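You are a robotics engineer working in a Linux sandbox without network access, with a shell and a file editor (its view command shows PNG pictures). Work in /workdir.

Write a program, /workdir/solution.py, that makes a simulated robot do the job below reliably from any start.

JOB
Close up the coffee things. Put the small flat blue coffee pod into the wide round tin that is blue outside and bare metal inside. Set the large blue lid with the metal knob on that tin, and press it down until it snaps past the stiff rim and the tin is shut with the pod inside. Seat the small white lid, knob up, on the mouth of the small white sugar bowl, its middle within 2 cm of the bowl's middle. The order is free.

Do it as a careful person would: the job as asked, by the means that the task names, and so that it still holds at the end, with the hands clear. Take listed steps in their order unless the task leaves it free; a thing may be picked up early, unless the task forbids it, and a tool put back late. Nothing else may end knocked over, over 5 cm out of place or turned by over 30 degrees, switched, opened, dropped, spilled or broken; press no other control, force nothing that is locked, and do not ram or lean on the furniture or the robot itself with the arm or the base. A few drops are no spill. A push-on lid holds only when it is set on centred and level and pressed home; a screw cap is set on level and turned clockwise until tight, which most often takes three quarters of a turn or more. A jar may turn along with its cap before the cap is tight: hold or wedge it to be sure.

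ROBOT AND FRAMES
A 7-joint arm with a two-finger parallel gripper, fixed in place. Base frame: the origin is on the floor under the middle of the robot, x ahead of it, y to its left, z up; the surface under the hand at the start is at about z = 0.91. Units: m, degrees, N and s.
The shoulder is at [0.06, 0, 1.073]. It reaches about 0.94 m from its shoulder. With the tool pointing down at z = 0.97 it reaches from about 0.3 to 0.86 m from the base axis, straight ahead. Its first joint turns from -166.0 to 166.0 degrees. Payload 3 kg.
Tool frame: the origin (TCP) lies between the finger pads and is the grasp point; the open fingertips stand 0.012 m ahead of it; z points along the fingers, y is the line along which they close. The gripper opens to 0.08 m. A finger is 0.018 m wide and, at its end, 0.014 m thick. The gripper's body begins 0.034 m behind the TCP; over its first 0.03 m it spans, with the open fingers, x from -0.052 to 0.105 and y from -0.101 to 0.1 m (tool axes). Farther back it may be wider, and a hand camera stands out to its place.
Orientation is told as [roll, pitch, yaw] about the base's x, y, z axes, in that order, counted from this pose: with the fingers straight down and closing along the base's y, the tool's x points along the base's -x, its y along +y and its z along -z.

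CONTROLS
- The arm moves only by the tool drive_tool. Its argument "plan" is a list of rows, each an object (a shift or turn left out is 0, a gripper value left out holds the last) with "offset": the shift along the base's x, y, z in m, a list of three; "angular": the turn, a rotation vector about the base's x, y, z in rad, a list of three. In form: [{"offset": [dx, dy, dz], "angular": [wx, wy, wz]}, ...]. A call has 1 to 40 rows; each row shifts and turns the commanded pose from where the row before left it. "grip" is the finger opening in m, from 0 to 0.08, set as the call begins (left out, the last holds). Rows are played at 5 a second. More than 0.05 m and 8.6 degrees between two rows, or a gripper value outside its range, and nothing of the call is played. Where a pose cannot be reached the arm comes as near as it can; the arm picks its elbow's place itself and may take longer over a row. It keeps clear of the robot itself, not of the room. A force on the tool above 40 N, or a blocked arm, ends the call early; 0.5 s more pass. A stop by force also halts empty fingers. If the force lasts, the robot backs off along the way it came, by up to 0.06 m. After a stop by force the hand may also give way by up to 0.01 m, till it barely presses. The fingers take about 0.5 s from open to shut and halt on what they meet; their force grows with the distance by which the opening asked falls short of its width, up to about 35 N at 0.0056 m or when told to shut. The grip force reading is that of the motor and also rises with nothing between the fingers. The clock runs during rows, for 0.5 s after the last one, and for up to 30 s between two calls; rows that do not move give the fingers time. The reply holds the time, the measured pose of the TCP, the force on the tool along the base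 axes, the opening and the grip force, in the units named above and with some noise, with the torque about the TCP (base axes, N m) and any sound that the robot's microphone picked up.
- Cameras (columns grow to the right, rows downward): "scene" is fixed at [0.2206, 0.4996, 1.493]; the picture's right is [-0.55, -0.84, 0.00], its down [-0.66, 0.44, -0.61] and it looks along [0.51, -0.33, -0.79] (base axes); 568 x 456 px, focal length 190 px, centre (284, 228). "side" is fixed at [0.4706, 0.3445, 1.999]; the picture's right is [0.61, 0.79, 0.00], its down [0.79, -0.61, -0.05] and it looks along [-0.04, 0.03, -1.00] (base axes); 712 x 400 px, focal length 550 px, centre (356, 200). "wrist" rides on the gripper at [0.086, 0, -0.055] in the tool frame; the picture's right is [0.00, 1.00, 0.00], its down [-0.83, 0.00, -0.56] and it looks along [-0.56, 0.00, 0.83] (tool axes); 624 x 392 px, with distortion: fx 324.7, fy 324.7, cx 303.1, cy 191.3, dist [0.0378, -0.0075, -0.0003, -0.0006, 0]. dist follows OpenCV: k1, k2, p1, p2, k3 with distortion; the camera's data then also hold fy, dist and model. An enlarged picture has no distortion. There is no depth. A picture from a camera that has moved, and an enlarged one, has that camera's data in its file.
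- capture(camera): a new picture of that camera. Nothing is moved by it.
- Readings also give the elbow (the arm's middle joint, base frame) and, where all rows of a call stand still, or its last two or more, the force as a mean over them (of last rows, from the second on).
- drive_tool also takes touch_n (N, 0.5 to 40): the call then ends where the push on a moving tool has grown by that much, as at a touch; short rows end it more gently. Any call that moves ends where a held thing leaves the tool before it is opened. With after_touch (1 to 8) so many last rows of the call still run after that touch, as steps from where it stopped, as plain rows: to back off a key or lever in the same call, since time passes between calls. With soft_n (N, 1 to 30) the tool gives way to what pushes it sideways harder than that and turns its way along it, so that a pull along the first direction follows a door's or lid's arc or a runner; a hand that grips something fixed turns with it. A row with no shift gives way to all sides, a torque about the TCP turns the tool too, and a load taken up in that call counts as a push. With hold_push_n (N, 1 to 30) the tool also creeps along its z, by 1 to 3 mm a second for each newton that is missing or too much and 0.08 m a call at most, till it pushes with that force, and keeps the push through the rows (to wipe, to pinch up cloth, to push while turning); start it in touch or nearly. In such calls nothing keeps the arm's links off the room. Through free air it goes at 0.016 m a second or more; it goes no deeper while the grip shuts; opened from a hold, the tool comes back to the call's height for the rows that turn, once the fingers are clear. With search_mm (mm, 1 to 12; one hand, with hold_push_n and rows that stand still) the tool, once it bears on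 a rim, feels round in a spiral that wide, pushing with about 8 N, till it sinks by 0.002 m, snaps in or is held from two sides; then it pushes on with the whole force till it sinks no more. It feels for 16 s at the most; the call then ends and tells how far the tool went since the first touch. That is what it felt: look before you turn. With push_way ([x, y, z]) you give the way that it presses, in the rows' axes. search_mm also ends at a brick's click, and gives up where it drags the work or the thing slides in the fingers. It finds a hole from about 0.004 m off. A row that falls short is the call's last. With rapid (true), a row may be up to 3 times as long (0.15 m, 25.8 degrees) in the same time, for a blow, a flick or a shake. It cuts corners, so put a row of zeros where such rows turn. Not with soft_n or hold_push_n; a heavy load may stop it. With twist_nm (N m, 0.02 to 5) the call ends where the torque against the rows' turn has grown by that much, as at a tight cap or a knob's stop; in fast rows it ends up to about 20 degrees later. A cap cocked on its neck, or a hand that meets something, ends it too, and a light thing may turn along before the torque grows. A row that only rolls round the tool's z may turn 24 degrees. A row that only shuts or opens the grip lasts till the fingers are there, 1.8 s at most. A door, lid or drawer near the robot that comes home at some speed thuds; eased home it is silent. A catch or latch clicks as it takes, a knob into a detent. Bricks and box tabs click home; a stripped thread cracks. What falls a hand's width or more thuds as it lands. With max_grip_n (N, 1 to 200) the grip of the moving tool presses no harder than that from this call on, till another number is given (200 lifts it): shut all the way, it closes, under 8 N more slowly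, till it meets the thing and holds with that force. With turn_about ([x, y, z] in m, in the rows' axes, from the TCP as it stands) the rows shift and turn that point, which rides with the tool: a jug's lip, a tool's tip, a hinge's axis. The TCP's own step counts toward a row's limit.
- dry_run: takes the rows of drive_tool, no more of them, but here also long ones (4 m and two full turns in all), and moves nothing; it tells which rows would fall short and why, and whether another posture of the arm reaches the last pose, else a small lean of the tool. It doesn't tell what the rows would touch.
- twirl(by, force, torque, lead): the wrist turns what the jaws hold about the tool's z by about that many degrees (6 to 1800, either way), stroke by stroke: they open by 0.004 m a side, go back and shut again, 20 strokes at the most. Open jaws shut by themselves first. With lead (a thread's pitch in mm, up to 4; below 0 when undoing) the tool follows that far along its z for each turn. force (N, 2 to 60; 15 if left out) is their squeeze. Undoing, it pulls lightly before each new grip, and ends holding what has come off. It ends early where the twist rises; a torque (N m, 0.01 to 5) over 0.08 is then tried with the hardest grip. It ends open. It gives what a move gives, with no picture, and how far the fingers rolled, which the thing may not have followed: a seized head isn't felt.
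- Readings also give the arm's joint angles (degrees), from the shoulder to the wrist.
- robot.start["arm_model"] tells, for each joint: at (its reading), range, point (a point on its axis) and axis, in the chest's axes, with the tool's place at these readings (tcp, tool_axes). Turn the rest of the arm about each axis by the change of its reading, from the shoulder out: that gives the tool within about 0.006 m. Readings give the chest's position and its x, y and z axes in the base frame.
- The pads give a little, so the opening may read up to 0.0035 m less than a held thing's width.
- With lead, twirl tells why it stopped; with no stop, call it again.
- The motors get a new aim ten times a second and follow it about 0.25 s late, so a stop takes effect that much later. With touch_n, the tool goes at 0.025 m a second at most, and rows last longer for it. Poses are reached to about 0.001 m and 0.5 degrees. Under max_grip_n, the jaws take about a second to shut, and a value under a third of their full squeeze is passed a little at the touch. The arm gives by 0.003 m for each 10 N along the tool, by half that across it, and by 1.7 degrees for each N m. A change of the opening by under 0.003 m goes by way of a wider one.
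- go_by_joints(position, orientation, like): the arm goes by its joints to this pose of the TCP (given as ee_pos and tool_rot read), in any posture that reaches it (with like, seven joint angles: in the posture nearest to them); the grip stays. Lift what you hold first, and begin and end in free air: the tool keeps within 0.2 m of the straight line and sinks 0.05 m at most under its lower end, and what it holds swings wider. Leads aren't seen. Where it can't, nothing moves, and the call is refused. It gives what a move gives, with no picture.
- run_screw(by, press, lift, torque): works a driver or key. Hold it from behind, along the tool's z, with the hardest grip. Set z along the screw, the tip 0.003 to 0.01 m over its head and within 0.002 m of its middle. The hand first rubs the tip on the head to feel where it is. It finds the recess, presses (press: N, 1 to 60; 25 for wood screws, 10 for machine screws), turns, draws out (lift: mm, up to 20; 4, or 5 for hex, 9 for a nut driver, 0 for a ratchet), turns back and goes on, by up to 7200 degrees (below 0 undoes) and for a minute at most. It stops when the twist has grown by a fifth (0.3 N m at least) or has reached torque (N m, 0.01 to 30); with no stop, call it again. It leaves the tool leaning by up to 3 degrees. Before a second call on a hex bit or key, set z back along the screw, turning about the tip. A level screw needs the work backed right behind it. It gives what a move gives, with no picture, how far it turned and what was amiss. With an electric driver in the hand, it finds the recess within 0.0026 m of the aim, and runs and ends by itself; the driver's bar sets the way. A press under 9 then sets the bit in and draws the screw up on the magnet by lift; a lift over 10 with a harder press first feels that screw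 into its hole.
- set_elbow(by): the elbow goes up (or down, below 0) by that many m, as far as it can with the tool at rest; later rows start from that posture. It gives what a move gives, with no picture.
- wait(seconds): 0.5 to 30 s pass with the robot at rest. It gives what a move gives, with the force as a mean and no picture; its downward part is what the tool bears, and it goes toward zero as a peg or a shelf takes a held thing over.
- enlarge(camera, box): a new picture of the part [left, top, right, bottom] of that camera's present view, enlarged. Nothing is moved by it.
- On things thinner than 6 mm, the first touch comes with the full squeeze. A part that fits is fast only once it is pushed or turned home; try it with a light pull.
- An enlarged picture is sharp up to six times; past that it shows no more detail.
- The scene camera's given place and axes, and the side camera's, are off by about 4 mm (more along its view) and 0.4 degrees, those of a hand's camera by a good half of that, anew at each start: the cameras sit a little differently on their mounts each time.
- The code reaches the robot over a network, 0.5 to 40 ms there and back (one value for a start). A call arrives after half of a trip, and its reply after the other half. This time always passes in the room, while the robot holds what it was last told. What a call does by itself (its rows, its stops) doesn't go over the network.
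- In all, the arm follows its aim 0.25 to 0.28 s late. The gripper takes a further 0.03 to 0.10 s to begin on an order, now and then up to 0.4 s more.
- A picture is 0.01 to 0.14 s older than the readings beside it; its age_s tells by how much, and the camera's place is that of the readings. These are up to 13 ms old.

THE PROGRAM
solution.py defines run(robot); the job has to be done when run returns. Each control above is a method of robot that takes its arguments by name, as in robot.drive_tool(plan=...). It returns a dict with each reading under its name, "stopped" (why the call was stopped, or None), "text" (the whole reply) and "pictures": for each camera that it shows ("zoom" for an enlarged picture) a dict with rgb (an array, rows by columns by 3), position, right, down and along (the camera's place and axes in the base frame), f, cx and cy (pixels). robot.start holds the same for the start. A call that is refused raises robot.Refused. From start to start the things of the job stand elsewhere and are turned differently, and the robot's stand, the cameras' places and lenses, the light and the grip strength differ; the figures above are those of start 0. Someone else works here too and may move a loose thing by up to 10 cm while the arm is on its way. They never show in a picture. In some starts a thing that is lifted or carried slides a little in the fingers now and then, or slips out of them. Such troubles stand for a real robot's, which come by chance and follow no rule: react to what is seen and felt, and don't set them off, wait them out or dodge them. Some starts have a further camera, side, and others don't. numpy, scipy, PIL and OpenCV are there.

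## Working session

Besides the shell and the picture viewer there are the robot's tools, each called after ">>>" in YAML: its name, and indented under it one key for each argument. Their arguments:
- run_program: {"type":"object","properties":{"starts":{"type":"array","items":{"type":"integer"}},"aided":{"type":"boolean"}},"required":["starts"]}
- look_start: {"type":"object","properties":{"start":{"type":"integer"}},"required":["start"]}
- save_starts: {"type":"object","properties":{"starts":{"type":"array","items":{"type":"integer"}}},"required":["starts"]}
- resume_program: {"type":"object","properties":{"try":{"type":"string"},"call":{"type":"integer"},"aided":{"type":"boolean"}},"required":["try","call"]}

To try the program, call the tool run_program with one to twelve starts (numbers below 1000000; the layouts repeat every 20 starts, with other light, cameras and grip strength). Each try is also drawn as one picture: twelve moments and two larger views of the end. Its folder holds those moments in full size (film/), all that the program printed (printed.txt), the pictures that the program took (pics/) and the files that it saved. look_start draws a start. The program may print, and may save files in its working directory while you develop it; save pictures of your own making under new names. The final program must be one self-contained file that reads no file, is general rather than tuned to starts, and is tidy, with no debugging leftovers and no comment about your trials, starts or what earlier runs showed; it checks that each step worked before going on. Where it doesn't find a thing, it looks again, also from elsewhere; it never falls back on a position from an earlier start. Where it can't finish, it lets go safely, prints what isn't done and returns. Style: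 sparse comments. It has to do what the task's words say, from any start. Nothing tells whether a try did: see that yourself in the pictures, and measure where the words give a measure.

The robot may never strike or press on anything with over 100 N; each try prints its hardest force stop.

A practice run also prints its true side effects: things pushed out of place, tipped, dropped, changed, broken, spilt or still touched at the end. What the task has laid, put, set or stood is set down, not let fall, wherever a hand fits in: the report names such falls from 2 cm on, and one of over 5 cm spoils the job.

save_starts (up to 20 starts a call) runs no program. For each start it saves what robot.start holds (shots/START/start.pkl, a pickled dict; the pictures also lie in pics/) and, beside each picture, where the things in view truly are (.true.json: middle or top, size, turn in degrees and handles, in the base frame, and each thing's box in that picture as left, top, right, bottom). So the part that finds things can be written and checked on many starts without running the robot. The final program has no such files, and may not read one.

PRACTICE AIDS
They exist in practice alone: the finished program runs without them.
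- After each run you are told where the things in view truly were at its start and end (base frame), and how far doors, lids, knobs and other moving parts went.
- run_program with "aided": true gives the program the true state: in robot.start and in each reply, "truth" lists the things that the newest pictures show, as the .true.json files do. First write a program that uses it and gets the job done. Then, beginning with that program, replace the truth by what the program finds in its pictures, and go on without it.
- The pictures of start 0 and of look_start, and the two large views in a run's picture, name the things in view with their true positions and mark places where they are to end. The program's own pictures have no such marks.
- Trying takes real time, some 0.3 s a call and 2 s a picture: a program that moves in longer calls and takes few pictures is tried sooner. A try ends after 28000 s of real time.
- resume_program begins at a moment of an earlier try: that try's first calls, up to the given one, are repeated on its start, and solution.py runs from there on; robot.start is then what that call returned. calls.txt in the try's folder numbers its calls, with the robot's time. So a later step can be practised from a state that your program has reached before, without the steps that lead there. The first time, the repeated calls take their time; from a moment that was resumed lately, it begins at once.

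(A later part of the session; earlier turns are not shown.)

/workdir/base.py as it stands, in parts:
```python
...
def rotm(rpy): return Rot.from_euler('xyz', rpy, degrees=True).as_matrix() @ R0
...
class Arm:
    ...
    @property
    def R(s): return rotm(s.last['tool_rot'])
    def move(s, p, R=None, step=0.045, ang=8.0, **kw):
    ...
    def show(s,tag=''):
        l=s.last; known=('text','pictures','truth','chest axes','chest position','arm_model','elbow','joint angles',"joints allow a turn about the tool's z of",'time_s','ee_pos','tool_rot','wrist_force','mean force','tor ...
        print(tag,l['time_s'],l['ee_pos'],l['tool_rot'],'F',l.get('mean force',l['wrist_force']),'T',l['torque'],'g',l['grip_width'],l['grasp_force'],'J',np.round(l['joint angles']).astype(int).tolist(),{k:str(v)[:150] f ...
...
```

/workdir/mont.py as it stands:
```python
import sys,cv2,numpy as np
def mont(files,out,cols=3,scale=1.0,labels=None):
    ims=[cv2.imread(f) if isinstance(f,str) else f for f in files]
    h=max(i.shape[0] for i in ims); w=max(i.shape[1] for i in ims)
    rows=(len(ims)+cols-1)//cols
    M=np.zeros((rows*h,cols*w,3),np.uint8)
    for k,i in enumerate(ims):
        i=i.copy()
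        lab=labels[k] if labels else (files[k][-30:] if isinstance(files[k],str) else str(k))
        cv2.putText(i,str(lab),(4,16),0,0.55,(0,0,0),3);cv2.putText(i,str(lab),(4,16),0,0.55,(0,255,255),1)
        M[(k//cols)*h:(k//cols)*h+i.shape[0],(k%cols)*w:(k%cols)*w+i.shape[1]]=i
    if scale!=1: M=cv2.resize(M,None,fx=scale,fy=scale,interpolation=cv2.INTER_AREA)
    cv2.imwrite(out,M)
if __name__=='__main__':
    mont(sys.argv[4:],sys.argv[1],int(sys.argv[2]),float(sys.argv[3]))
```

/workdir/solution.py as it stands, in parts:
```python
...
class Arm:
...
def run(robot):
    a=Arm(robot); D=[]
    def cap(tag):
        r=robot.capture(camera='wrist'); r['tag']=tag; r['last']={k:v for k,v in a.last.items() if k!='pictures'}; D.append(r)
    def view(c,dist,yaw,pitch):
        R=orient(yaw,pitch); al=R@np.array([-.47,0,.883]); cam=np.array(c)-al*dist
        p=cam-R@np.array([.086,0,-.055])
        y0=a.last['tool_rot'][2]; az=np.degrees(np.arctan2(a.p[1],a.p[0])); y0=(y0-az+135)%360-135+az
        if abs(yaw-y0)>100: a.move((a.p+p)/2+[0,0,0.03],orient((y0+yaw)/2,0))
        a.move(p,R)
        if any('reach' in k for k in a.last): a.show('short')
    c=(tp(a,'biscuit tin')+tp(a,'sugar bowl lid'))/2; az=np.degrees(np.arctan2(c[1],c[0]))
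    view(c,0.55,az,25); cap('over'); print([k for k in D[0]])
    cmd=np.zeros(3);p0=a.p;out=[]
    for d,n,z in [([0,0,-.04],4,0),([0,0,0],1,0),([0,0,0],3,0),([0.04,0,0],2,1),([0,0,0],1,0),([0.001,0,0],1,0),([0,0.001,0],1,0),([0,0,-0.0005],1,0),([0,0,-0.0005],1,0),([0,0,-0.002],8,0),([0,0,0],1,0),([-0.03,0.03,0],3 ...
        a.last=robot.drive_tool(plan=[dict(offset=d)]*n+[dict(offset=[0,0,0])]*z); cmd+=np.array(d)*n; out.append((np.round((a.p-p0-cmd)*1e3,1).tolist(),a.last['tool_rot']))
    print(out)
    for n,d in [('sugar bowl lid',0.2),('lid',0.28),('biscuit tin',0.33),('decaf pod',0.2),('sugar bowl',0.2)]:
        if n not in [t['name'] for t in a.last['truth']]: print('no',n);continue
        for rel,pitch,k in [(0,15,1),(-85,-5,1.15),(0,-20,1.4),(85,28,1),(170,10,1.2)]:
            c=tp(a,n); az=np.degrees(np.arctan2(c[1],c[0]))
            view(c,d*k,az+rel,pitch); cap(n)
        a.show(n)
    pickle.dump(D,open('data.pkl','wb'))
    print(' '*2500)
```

```bash
cd /workdir; mkdir -p src; cat > src/a_vision.py <<'E'
"""Puts the pod into the tin, snaps the blue lid on the tin and seats the sugar bowl's lid."""
from dataclasses import dataclass

import cv2
import numpy as np
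from scipy.optimize import least_squares
from scipy.spatial.transform import Rotation

UP = np.array([0.0, 0.0, 1.0])
TURN = np.linspace(0, 2 * np.pi, 72, endpoint=False)
RING = np.c_[np.cos(TURN), np.sin(TURN), 0 * TURN]

# Outlines of the round things: (radius, height over the foot).
OUTLINE = {
    "pod": [(0.0185, 0.0), (0.021, 0.0042), (0.0172, 0.010)],
    "tin": [(0.098, 0.001), (0.098, 0.085)],
    "blue lid": [(0.101, 0.0), (0.101, 0.014), (0.099, 0.018)],
    "bowl": [(0.028, 0.0), (0.040, 0.016), (0.0445, 0.032), (0.040, 0.062), (0.038, 0.065)],
    "white lid": [(0.0385, 0.0075), (0.039, 0.010)],
}


def upright(tilt):
    return Rotation.from_rotvec([tilt[0], tilt[1], 0.0]).as_matrix()


def placed(points, pose):
    """Points of a thing whose pose is its foot's x, y, z and its tilts about x and y."""
    return points @ upright(pose[3:]).T + pose[:3]


class View:
    """A picture with its camera; mount is a shift and turn that corrects the camera's place."""

    def __init__(self, picture, mount=None, hidden=()):
        self.mount = np.zeros(6) if mount is None else mount
        self.origin = np.asarray(picture["position"], float)
        self.axes = np.array([picture[k] for k in ("right", "down", "along")], float)
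        self.focal = np.array([picture["f"], picture.get("fy", picture["f"])], float)
        self.centre = np.array([picture["cx"], picture["cy"]], float) - 0.5
        self.dist = np.asarray(picture.get("dist", np.zeros(5)), float)
        self.rgb = cv2.GaussianBlur(np.asarray(picture["rgb"], np.float32), (0, 0), 0.7)
        self.open = np.ones(self.rgb.shape[:2], np.float32)
        for corners in hidden:
            cv2.fillConvexPoly(self.open, cv2.convexHull(self.project(corners).astype(np.int32)), 0)

    def local(self, points, mount=None):
        mount = self.mount if mount is None else mount
        local = (points - self.origin) @ self.axes.T
        return local + mount[:3] + np.cross(mount[3:], local)

    def project(self, points, mount=None):
        local = self.local(points, mount)
        depth = np.maximum(local[..., 2], 1e-3)
        x, y = local[..., 0] / depth, local[..., 1] / depth
        k1, k2, p1, p2, k3 = self.dist
        r2 = np.minimum(x * x + y * y, 2.5)
        gain, skew = 1 + r2 * (k1 + r2 * (k2 + r2 * k3)), 2 * np.clip(p1 * y + p2 * x, -0.05, 0.05)
        flat = np.stack([x * (gain + skew) + p2 * r2, y * (gain + skew) + p1 * r2], -1)
        return np.clip(flat * self.focal + self.centre, -9999, 9999)

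    def sample(self, pixels):
        """Colours at a table of pixels, and whether each is in open view."""
        pixels = pixels.astype(np.float32)
        return (cv2.remap(self.rgb, pixels, None, cv2.INTER_LINEAR),
                cv2.remap(self.open, pixels, None, cv2.INTER_LINEAR) > 0.99)

    def scale(self, point):
        return self.focal[0] / max(self.local(point)[2], 0.02)


def warmth(rgb):
    """About 0.5 on wood, 0 on white or metal and -0.4 on blue."""
    return (rgb[..., 0] - rgb[..., 2]) / (rgb[..., 0] + rgb[..., 2] + 12)


def silhouette(view, kind, pose):
    """The thing's points that bound it in the view, their pixels and outward directions."""
    points = np.array([RING * r + UP * h for r, h in OUTLINE[kind]])
    pixels = view.project(placed(points, pose))
    along = (np.roll(pixels, -1, 1) - np.roll(pixels, 1, 1)).reshape(-1, 2)
    pixels = pixels.reshape(-1, 2)
    hull = cv2.convexHull(pixels.astype(np.float32), returnPoints=False)[:, 0]
    out = along[hull, ::-1] * [1, -1] / (np.linalg.norm(along[hull], axis=1, keepdims=True) + 1e-9)
    out *= np.sign(np.sum(out * (pixels[hull] - pixels.mean(0)), 1, keepdims=True))
    return points.reshape(-1, 3)[hull], pixels[hull], out


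def trace(view, kind, pose, reach):
    points, pixels, out = silhouette(view, kind, pose)
    steps = np.arange(-reach - 3, reach + 3.01, 0.5)
    rgb, seen = view.sample(pixels[:, None] + steps[:, None] * out[:, None])
    warm = cv2.blur(warmth(rgb), (3, 1))
    inner, outer = warm[:, 2:-10], warm[:, 10:-2]
    chroma = cv2.GaussianBlur(rgb[..., 0] - rgb[..., 2], (7, 1), 1.2)
    slope = chroma[:, 2:] - chroma[:, :-2]
    before, here, after = slope[:, 4:-6], slope[:, 5:-5], slope[:, 6:-4]
    peak = (here >= before) & (here > after) & seen[:, :-12] & seen[:, 12:]
    merit = np.where(peak & (inner < 0.3) & (outer - inner > 0.1), here, 0)
    merit = merit / (1 + (steps[6:-6] / reach) ** 2)
    at = np.arange(len(points)), merit.argmax(1)
    shift = steps[6:-6][at[1]] + 0.25 * (after - before)[at] / np.maximum((2 * here - before - after)[at], 1e-6)
    found = merit[at] > 0
    return points[found], (pixels + shift[:, None] * out)[found], out[found], seen[:, len(steps) // 2].sum()
E
cat > fitprof.py <<'E'
import pickle,glob,sys
exec(open('src/a_vision.py').read())
from base import rotm
N={'decaf pod':'pod','biscuit tin':'tin','lid':'blue lid','sugar bowl':'bowl','sugar bowl lid':'white lid'}
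def fingers(l):
    g=l['grip_width']/2
    return [np.array([[x,s*(g+y),z] for x in(-.015,.015) for y,z in((-.005,.017),(.02,.017),(-.005,-.04),(.035,-.04))])@rotm(l['tool_rot']).T+l['ee_pos'] for s in(-1,1)]
runs=[pickle.load(open(f,'rb')) for f in sorted(glob.glob('runs/008*/data.pkl'))]
K=list(N.values()); mounts=np.zeros((3,6)); XY=np.zeros((3,5,2)); V=[]
for i,D in enumerate(runs):
    for t in D[-1]['truth']:
        if t['name'] in N: XY[i,K.index(N[t['name']])]=t['centre'][:2]
    for r in D[1:]: V.append((i,N[r['tag']],View(r['pictures']['wrist'],mounts[i],fingers(r['last']))))
XY0=XY.copy(); O0={k:np.array(OUTLINE[k]) for k in K}; prof0=np.vstack([O0[k] for k in K]); off=dict(zip(K,np.cumsum([0]+[len(O0[k]) for k in K])))
prof=prof0.copy()
for reach in (10,4,3,2.5,2.5):
    obs=[]
    for i,k0,v in V:
      for k in K:
        c=np.r_[XY[i,K.index(k)],0.91,0,0]
        if k!=k0 and (reach>5 or v.scale(c[:3])<900 or v.local(c[:3])[2]<0.15): continue
        P,U,Nn,n=trace(v,k,c,reach)
        if len(P)<25: continue
        o=np.array(OUTLINE[k]); ring=np.argmin(np.abs(P[:,2:3]-o[:,1]),1)
        obs.append((i,k,v,ring+off[k],P*[1,1,0]/o[ring,:1],U,Nn))
    def res(x,parts=False):
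        m=x[:18].reshape(3,6);xy=x[18:48].reshape(3,5,2);pr=x[48:].reshape(-1,2)
        R=[np.sum((v.project(d*pr[g,:1]+UP*pr[g,1:]+np.r_[xy[i,K.index(k)],0.91],m[i])-U)*Nn,1) for i,k,v,g,d,U,Nn in obs]
        return R if parts else np.concatenate(R+[(pr-prof0).ravel()/0.003])
    s=least_squares(res,np.r_[mounts.ravel(),XY.ravel(),prof.ravel()],loss='soft_l1',f_scale=0.4,x_scale=1e-3,max_nfev=12)
    mounts[:]=s.x[:18].reshape(3,6);XY=s.x[18:48].reshape(3,5,2);prof=s.x[48:].reshape(-1,2)
    for k in K: OUTLINE[k]=prof[off[k]:off[k]+len(O0[k])].tolist()
R=res(s.x,True)
for k in K:
    r=np.concatenate([r for r,o in zip(R,obs) if o[1]==k]); print(k,len(r),np.median(abs(r)).round(2),np.percentile(abs(r),90).round(2),np.round(OUTLINE[k],4).tolist())
print(np.round(mounts*1e3,1)); print(np.round((XY-XY0)*1e3,1).reshape(3,-1))
ims=[]
for i,k,v in V[25:50]:
    P,U,Nn=silhouette(v,k,np.r_[XY[i,K.index(k)],0.91,0,0]); im=np.ascontiguousarray((v.rgb*(0.6+0.4*v.open[...,None]))[...,::-1].astype(np.uint8))
    for u in U: cv2.circle(im,tuple(np.round(u).astype(int).tolist()),2,(0,255,0),-1)
    ims.append(im)
from mont import mont; mont(ims,'tmp/a.png',5,0.45)
E
time python3 fitprof.py
```

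```text
pod 1896 0.16 0.45 [[0.0217, 0.004], [0.0221, 0.0048], [0.0192, 0.0091]]
tin 1041 0.17 0.38 [[0.0977, 0.0017], [0.0984, 0.084]]
blue lid 1236 0.11 0.33 [[0.0995, -0.0007], [0.1, 0.0132], [0.0991, 0.0151]]
bowl 1763 0.23 0.65 [[0.0299, 0.0008], [0.0434, 0.0282], [0.0446, 0.0349], [0.0393, 0.0642], [0.0387, 0.0653]]
white lid 1311 0.21 0.68 [[0.0395, 0.0076], [0.0391, 0.0095]]
[[ 0.5 -1.3  1.5 -0.3 -0.7 -4.3]
 [ 1.8 -1.9 -0.3 -1.4 -2.  -1.7]
 [-2.2  1.6 -6.1  3.6  1.6  0.6]]
[[ 0.4  0.3  0.4  1.1  0.4  0.3  0.7  0.5  0.2  0.8]
 [ 0.4 -0.6  0.  -0.5  0.1 -0.2 -0.2 -1.   0.2 -0.4]
 [ 0.1  0.7  0.2  0.7  0.   0.7  0.1  0.8  0.1  0.8]]
real	0m14.766s
user	0m17.985s
sys	0m0.406s
```

View /workdir/tmp/a.png

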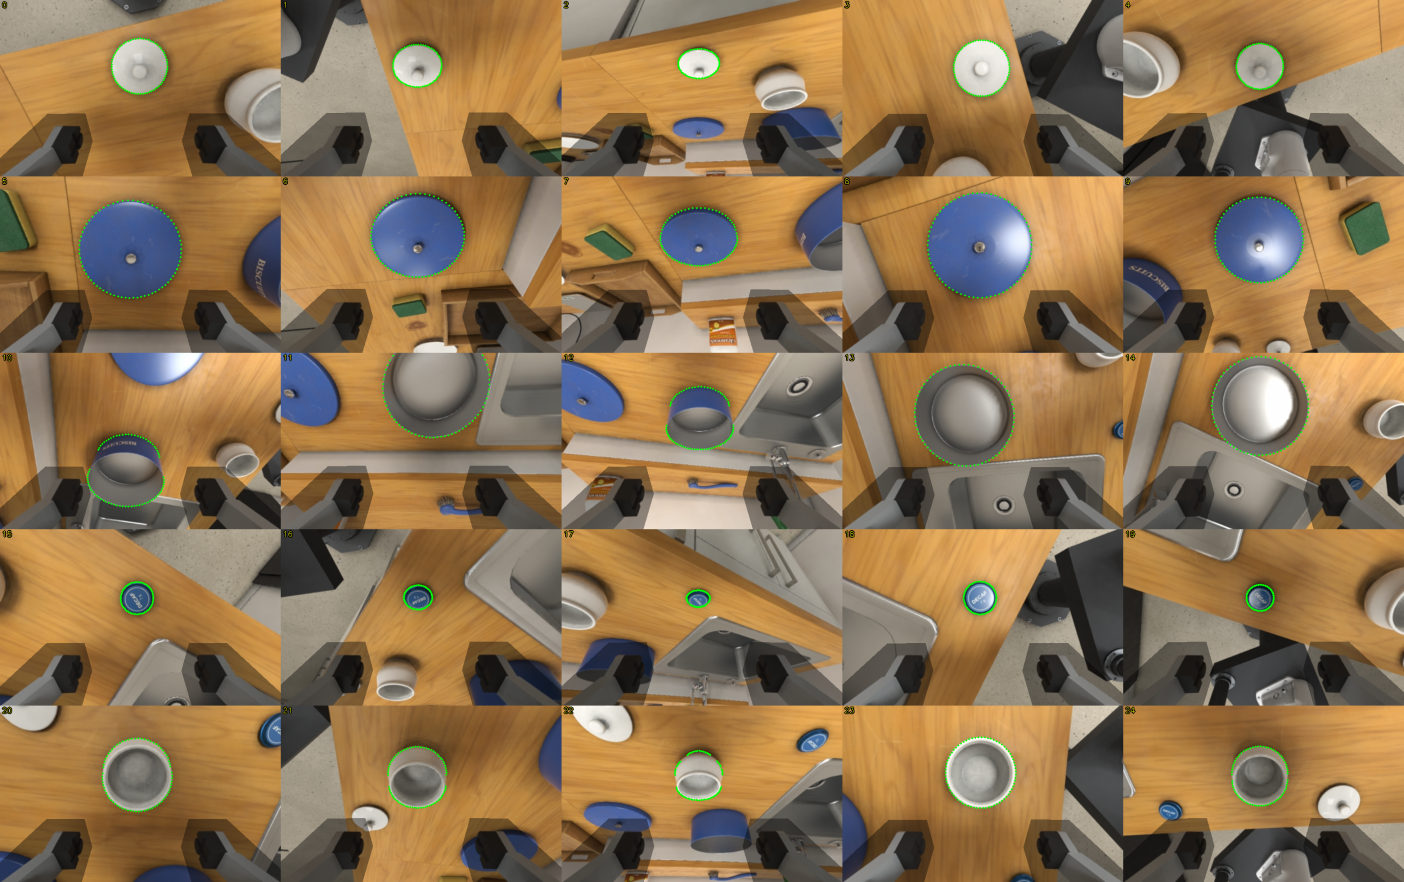

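```bash
cd /workdir; cp src/a_vision.py tmp/a_vision_v0.py; python3 - <<'E'
s=open('src/a_vision.py').read()
i=s.index('# Outlines of'); j=s.index('def upright')
s=s[:i]+'''POD, TIN, BLUE_LID, BOWL, WHITE_LID = "pod", "tin", "blue lid", "bowl", "white lid"

# The circles that bound each round thing in a picture: (radius, height over its foot).
OUTLINE = {
    POD: [(0.0217, 0.003), (0.0220, 0.005), (0.0190, 0.0095)],
    TIN: [(0.0978, 0.0015), (0.0983, 0.0842)],
    BLUE_LID: [(0.0997, 0.0), (0.1000, 0.0132), (0.0991, 0.0152)],
    BOWL: [(0.0299, 0.001), (0.0434, 0.028), (0.0446, 0.035), (0.0393, 0.0645)],
    WHITE_LID: [(0.0394, 0.0076), (0.0391, 0.0095)],
}
RADIUS = {POD: 0.021, TIN: 0.098, BLUE_LID: 0.101, BOWL: 0.045, WHITE_LID: 0.039}
HEIGHT = {POD: 0.010, TIN: 0.085, BLUE_LID: 0.034, BOWL: 0.065, WHITE_LID: 0.036}

# How far a fit may take each part of a pose from its first guess.
ON_LEVEL = np.array([0.05, 0.05, 1e-5, 1e-5, 1e-5])
ANY_HEIGHT = np.array([0.05, 0.05, 0.02, 1e-5, 1e-5])
ANY_POSE = np.array([0.02, 0.02, 0.02, 0.2, 0.2])


'''+s[j:]
i=s.index('def trace')
s=s[:i]+'''@dataclass
class Edges:
    """Points of a thing's outline and the pixels at which a view shows them."""
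    view: View
    points: np.ndarray
    pixels: np.ndarray
    out: np.ndarray
    in_view: int
    in_all: int

    def misfit(self, pose, mount=None):
        return np.sum((self.view.project(placed(self.points, pose), mount) - self.pixels) * self.out, 1)


@dataclass
class Sighting:
    pose: np.ndarray
    match: float
    shown: float


'''+s[i:]
s=s.replace("    return points[found], (pixels + shift[:, None] * out)[found], out[found], seen[:, len(steps) // 2].sum()\n",
'''    return Edges(view, points[found], (pixels + shift[:, None] * out)[found], out[found],
                 int(seen[:, len(steps) // 2].sum()), len(points))


def fit(views, kind, guess, slack=0.012, freedom=ON_LEVEL):
    """Lays the thing's outline on the edges within slack of the guess."""
    pose = np.array(guess, float)
    for share in (1, 0.5, 0.2, 0):
        reach = np.clip(share * slack * views[0].scale(pose[:3]), 2.5, 40)
        edges = [trace(view, kind, pose, reach) for view in views]
        if sum(len(e.points) for e in edges) < 8:
            return Sighting(pose, 0.0, sum(e.in_view for e in edges) / sum(e.in_all for e in edges))

        def misfit(trial):
            return np.concatenate([e.misfit(trial) for e in edges])

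        error = misfit(pose)
        slopes = np.array([misfit(pose + d) - error for d in 1e-5 * np.eye(5)]).T / 1e-5
        for spread in reach * np.array([1, 0.5, 0.25, 0.2]):
            weighted = slopes.T / (1 + (error / spread) ** 2) ** 2
            pose -= np.linalg.solve(weighted @ slopes + np.diag(freedom ** -2),
                                    weighted @ error + (pose - guess) / freedom ** 2)
            error = misfit(pose)
    in_view = max(sum(e.in_view for e in edges), 1)
    on_edge = np.sum(np.abs(error) < max(1.0, 0.0012 * views[0].scale(pose[:3])))
    return Sighting(pose, min(on_edge / in_view, 1.0), in_view / sum(e.in_all for e in edges))


def has_colour(kind, rgb):
    warm = warmth(rgb)
    return warm < -0.06 if kind in (POD, BLUE_LID) else (warm > -0.12) & (warm < 0.26)


def looks_right(view, kind, pose):
    radius, height = OUTLINE[kind][-1]
    rings = np.array([RING * radius * share + UP * height for share in (0.45, 0.6, 0.72, 0.92, 1.35)])
    rgb, seen = view.sample(view.project(placed(rings, pose)))
    if seen.sum(1).min() < 8:
        return False
    if has_colour(kind, rgb[:4][seen[:4]]).mean() < {POD: 0.35, BLUE_LID: 0.6}.get(kind, 0.8):
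        return False
    middle, rim, around = rgb[1:3, :, 1][seen[1:3]], rgb[3, :, 1][seen[3]], np.median(rgb[4, :, 1][seen[4]])
    if kind == TIN:
        return np.percentile(rim, 25) < 1.2 * around
    if kind == BOWL:
        return np.percentile(middle, 35) < 0.85 * np.median(rim)
    if kind == WHITE_LID:
        return np.percentile(middle, 35) > 0.85 * np.median(rim) and np.median(rim) > 0.9 * around
    return True


def candidates(view, kind, level, centre, span, count=4):
    """Places on a level where a disc of the thing's size and colour shows."""
    radius, height = OUTLINE[kind][-1] if kind == TIN else max(OUTLINE[kind])
    cell = radius / 6
    ticks = np.arange(-span - 2 * radius, span + 2 * radius, cell)
    x, y = np.meshgrid(centre[0] + ticks, centre[1] + ticks)
    rgb, seen = view.sample(view.project(np.stack([x, y, 0 * x + level + height], -1)))
    layers = np.dstack([has_colour(kind, rgb) & seen, seen]).astype(np.float32)
    apart = np.hypot(*np.mgrid[-10:11, -10:11])
    inside, outside = (cv2.filter2D(layers, -1, np.float32(m / m.sum()))
                       for m in (apart < 5.5, (apart > 6.8) & (apart < 9.5)))
    score = inside[..., 0] / (inside[..., 1] + 0.1) - (outside[..., 0] + 0.05) / (outside[..., 1] + 0.05)
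    score[np.hypot(x - centre[0], y - centre[1]) > span] = 0
    for _ in range(count):
        at = np.unravel_index(score.argmax(), score.shape)
        if score[at] < 0.22:
            return
        yield np.array([x[at], y[at], level, 0, 0])
        score[np.hypot(x - x[at], y - y[at]) < 1.5 * radius] = 0


def detect(view, kind, level, centre, span, freedom=ON_LEVEL):
    """The best sighting of the thing standing on a level within span of centre, if any."""
    found = [fit([view], kind, guess, 0.3 * RADIUS[kind] + 0.002, freedom)
             for guess in candidates(view, kind, level, centre, span)]
    found = [s for s in found if s.match > 0.45 and s.match * s.shown > 0.3 and looks_right(view, kind, s.pose)]
    return max(found, key=lambda s: s.match * (1 + s.shown), default=None)
''')
open('src/a_vision.py','w').write(s)
E
cat > testdet.py <<'E'
import pickle,glob,json,sys,time,os
exec(open('src/a_vision.py').read())
N={'decaf pod':'pod','biscuit tin':'tin','lid':'blue lid','sugar bowl':'bowl','sugar bowl lid':'white lid'}
from collections import defaultdict
miss=defaultdict(list);wrong=defaultdict(list);err=defaultdict(list);t0=time.time();n=0
for s in sorted(map(int,os.listdir('shots'))):
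    d=pickle.load(open(f'shots/{s}/start.pkl','rb'));T={}
    for f in glob.glob(f'shots/{s}/pics/*.true.json'):
        for t in json.load(open(f))['things']:
            if t['name'] in N: T[N[t['name']]]=np.array(t['centre'][:2])
    for c in ('scene','side'):
        if c not in d['pictures']: print(s,'no',c);continue
        v=View(d['pictures'][c]);n+=1
        for k in OUTLINE:
            r=detect(v,k,0.91,(0.06,0),0.9)
            if r is None: miss[c,k].append(s)
            elif k in T:
                e=np.linalg.norm(r.pose[:2]-T[k])
                if e>0.04: wrong[c,k].append((s,r.pose[:2].round(2).tolist(),round(float(r.match),2)))
                else: err[c,k].append((e,r.match))
for key in sorted(err): e=np.array(err[key]);print(key,'err',np.median(e[:,0]).round(3),e[:,0].max().round(3),'match',np.percentile(e[:,1],[0,10,50]).round(2),'miss',miss[key],'wrong',wrong[key])
print((time.time()-t0)/n)
E
python3 testdet.py
```

```text
('scene', 'blue lid') err 0.009 0.018 match [1. 1. 1.] miss [] wrong []
('scene', 'bowl') err 0.005 0.014 match [0.54 0.69 0.89] miss [18] wrong []
('scene', 'pod') err 0.005 0.022 match [0.99 1.   1.  ] miss [16] wrong [(17, [0.79, 0.19], 0.49)]
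('scene', 'tin') err 0.005 0.023 match [0.51 0.61 1.  ] miss [2] wrong []
('scene', 'white lid') err 0.006 0.015 match [0.73 0.92 1.  ] miss [] wrong []
('side', 'blue lid') err 0.003 0.007 match [0.96 0.97 1.  ] miss [] wrong []
('side', 'bowl') err 0.004 0.006 match [0.51 0.63 0.85] miss [] wrong []
('side', 'pod') err 0.003 0.007 match [1. 1. 1.] miss [2] wrong []
('side', 'tin') err 0.004 0.006 match [0.57 0.78 0.98] miss [] wrong []
('side', 'white lid') err 0.004 0.007 match [0.78 0.81 1.  ] miss [] wrong []
0.20147821307182312
```

>>> save_starts:
  starts: [120,121,122,123,124,125,126,127,128,129,130,131,132,133,134,135,136,137,138,139]

```text
shots/120: start.pkl, pics/000_scene.true.json, pics/000_wrist.true.json, pics/000_side.true.json
shots/121: start.pkl, pics/000_scene.true.json, pics/000_wrist.true.json, pics/000_side.true.json
shots/122: start.pkl, pics/000_scene.true.json, pics/000_wrist.true.json, pics/000_side.true.json
shots/123: start.pkl, pics/000_scene.true.json, pics/000_wrist.true.json, pics/000_side.true.json
shots/124: start.pkl, pics/000_scene.true.json, pics/000_wrist.true.json, pics/000_side.true.json
shots/125: start.pkl, pics/000_scene.true.json, pics/000_wrist.true.json, pics/000_side.true.json
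shots/126: start.pkl, pics/000_scene.true.json, pics/000_wrist.true.json, pics/000_side.true.json
shots/127: start.pkl, pics/000_scene.true.json, pics/000_wrist.true.json, pics/000_side.true.json
shots/128: start.pkl, pics/000_scene.true.json, pics/000_wrist.true.json, pics/000_side.true.json
shots/129: start.pkl, pics/000_scene.true.json, pics/000_wrist.true.json, pics/000_side.true.json
shots/130: start.pkl, pics/000_scene.true.json, pics/000_wrist.true.json, pics/000_side.true.json
shots/131: start.pkl, pics/000_scene.true.json, pics/000_wrist.true.json, pics/000_side.true.json
shots/132: start.pkl, pics/000_scene.true.json, pics/000_wrist.true.json, pics/000_side.true.json
shots/133: start.pkl, pics/000_scene.true.json, pics/000_wrist.true.json, pics/000_side.true.json
shots/134: start.pkl, pics/000_scene.true.json, pics/000_wrist.true.json, pics/000_side.true.json
shots/135: start.pkl, pics/000_scene.true.json, pics/000_wrist.true.json, pics/000_side.true.json
shots/136: start.pkl, pics/000_scene.true.json, pics/000_wrist.true.json, pics/000_side.true.json
shots/137: start.pkl, pics/000_scene.true.json, pics/000_wrist.true.json, pics/000_side.true.json
shots/138: start.pkl, pics/000_scene.true.json, pics/000_wrist.true.json, pics/000_side.true.json
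shots/139: start.pkl, pics/000_scene.true.json, pics/000_wrist.true.json, pics/000_side.true.json
```

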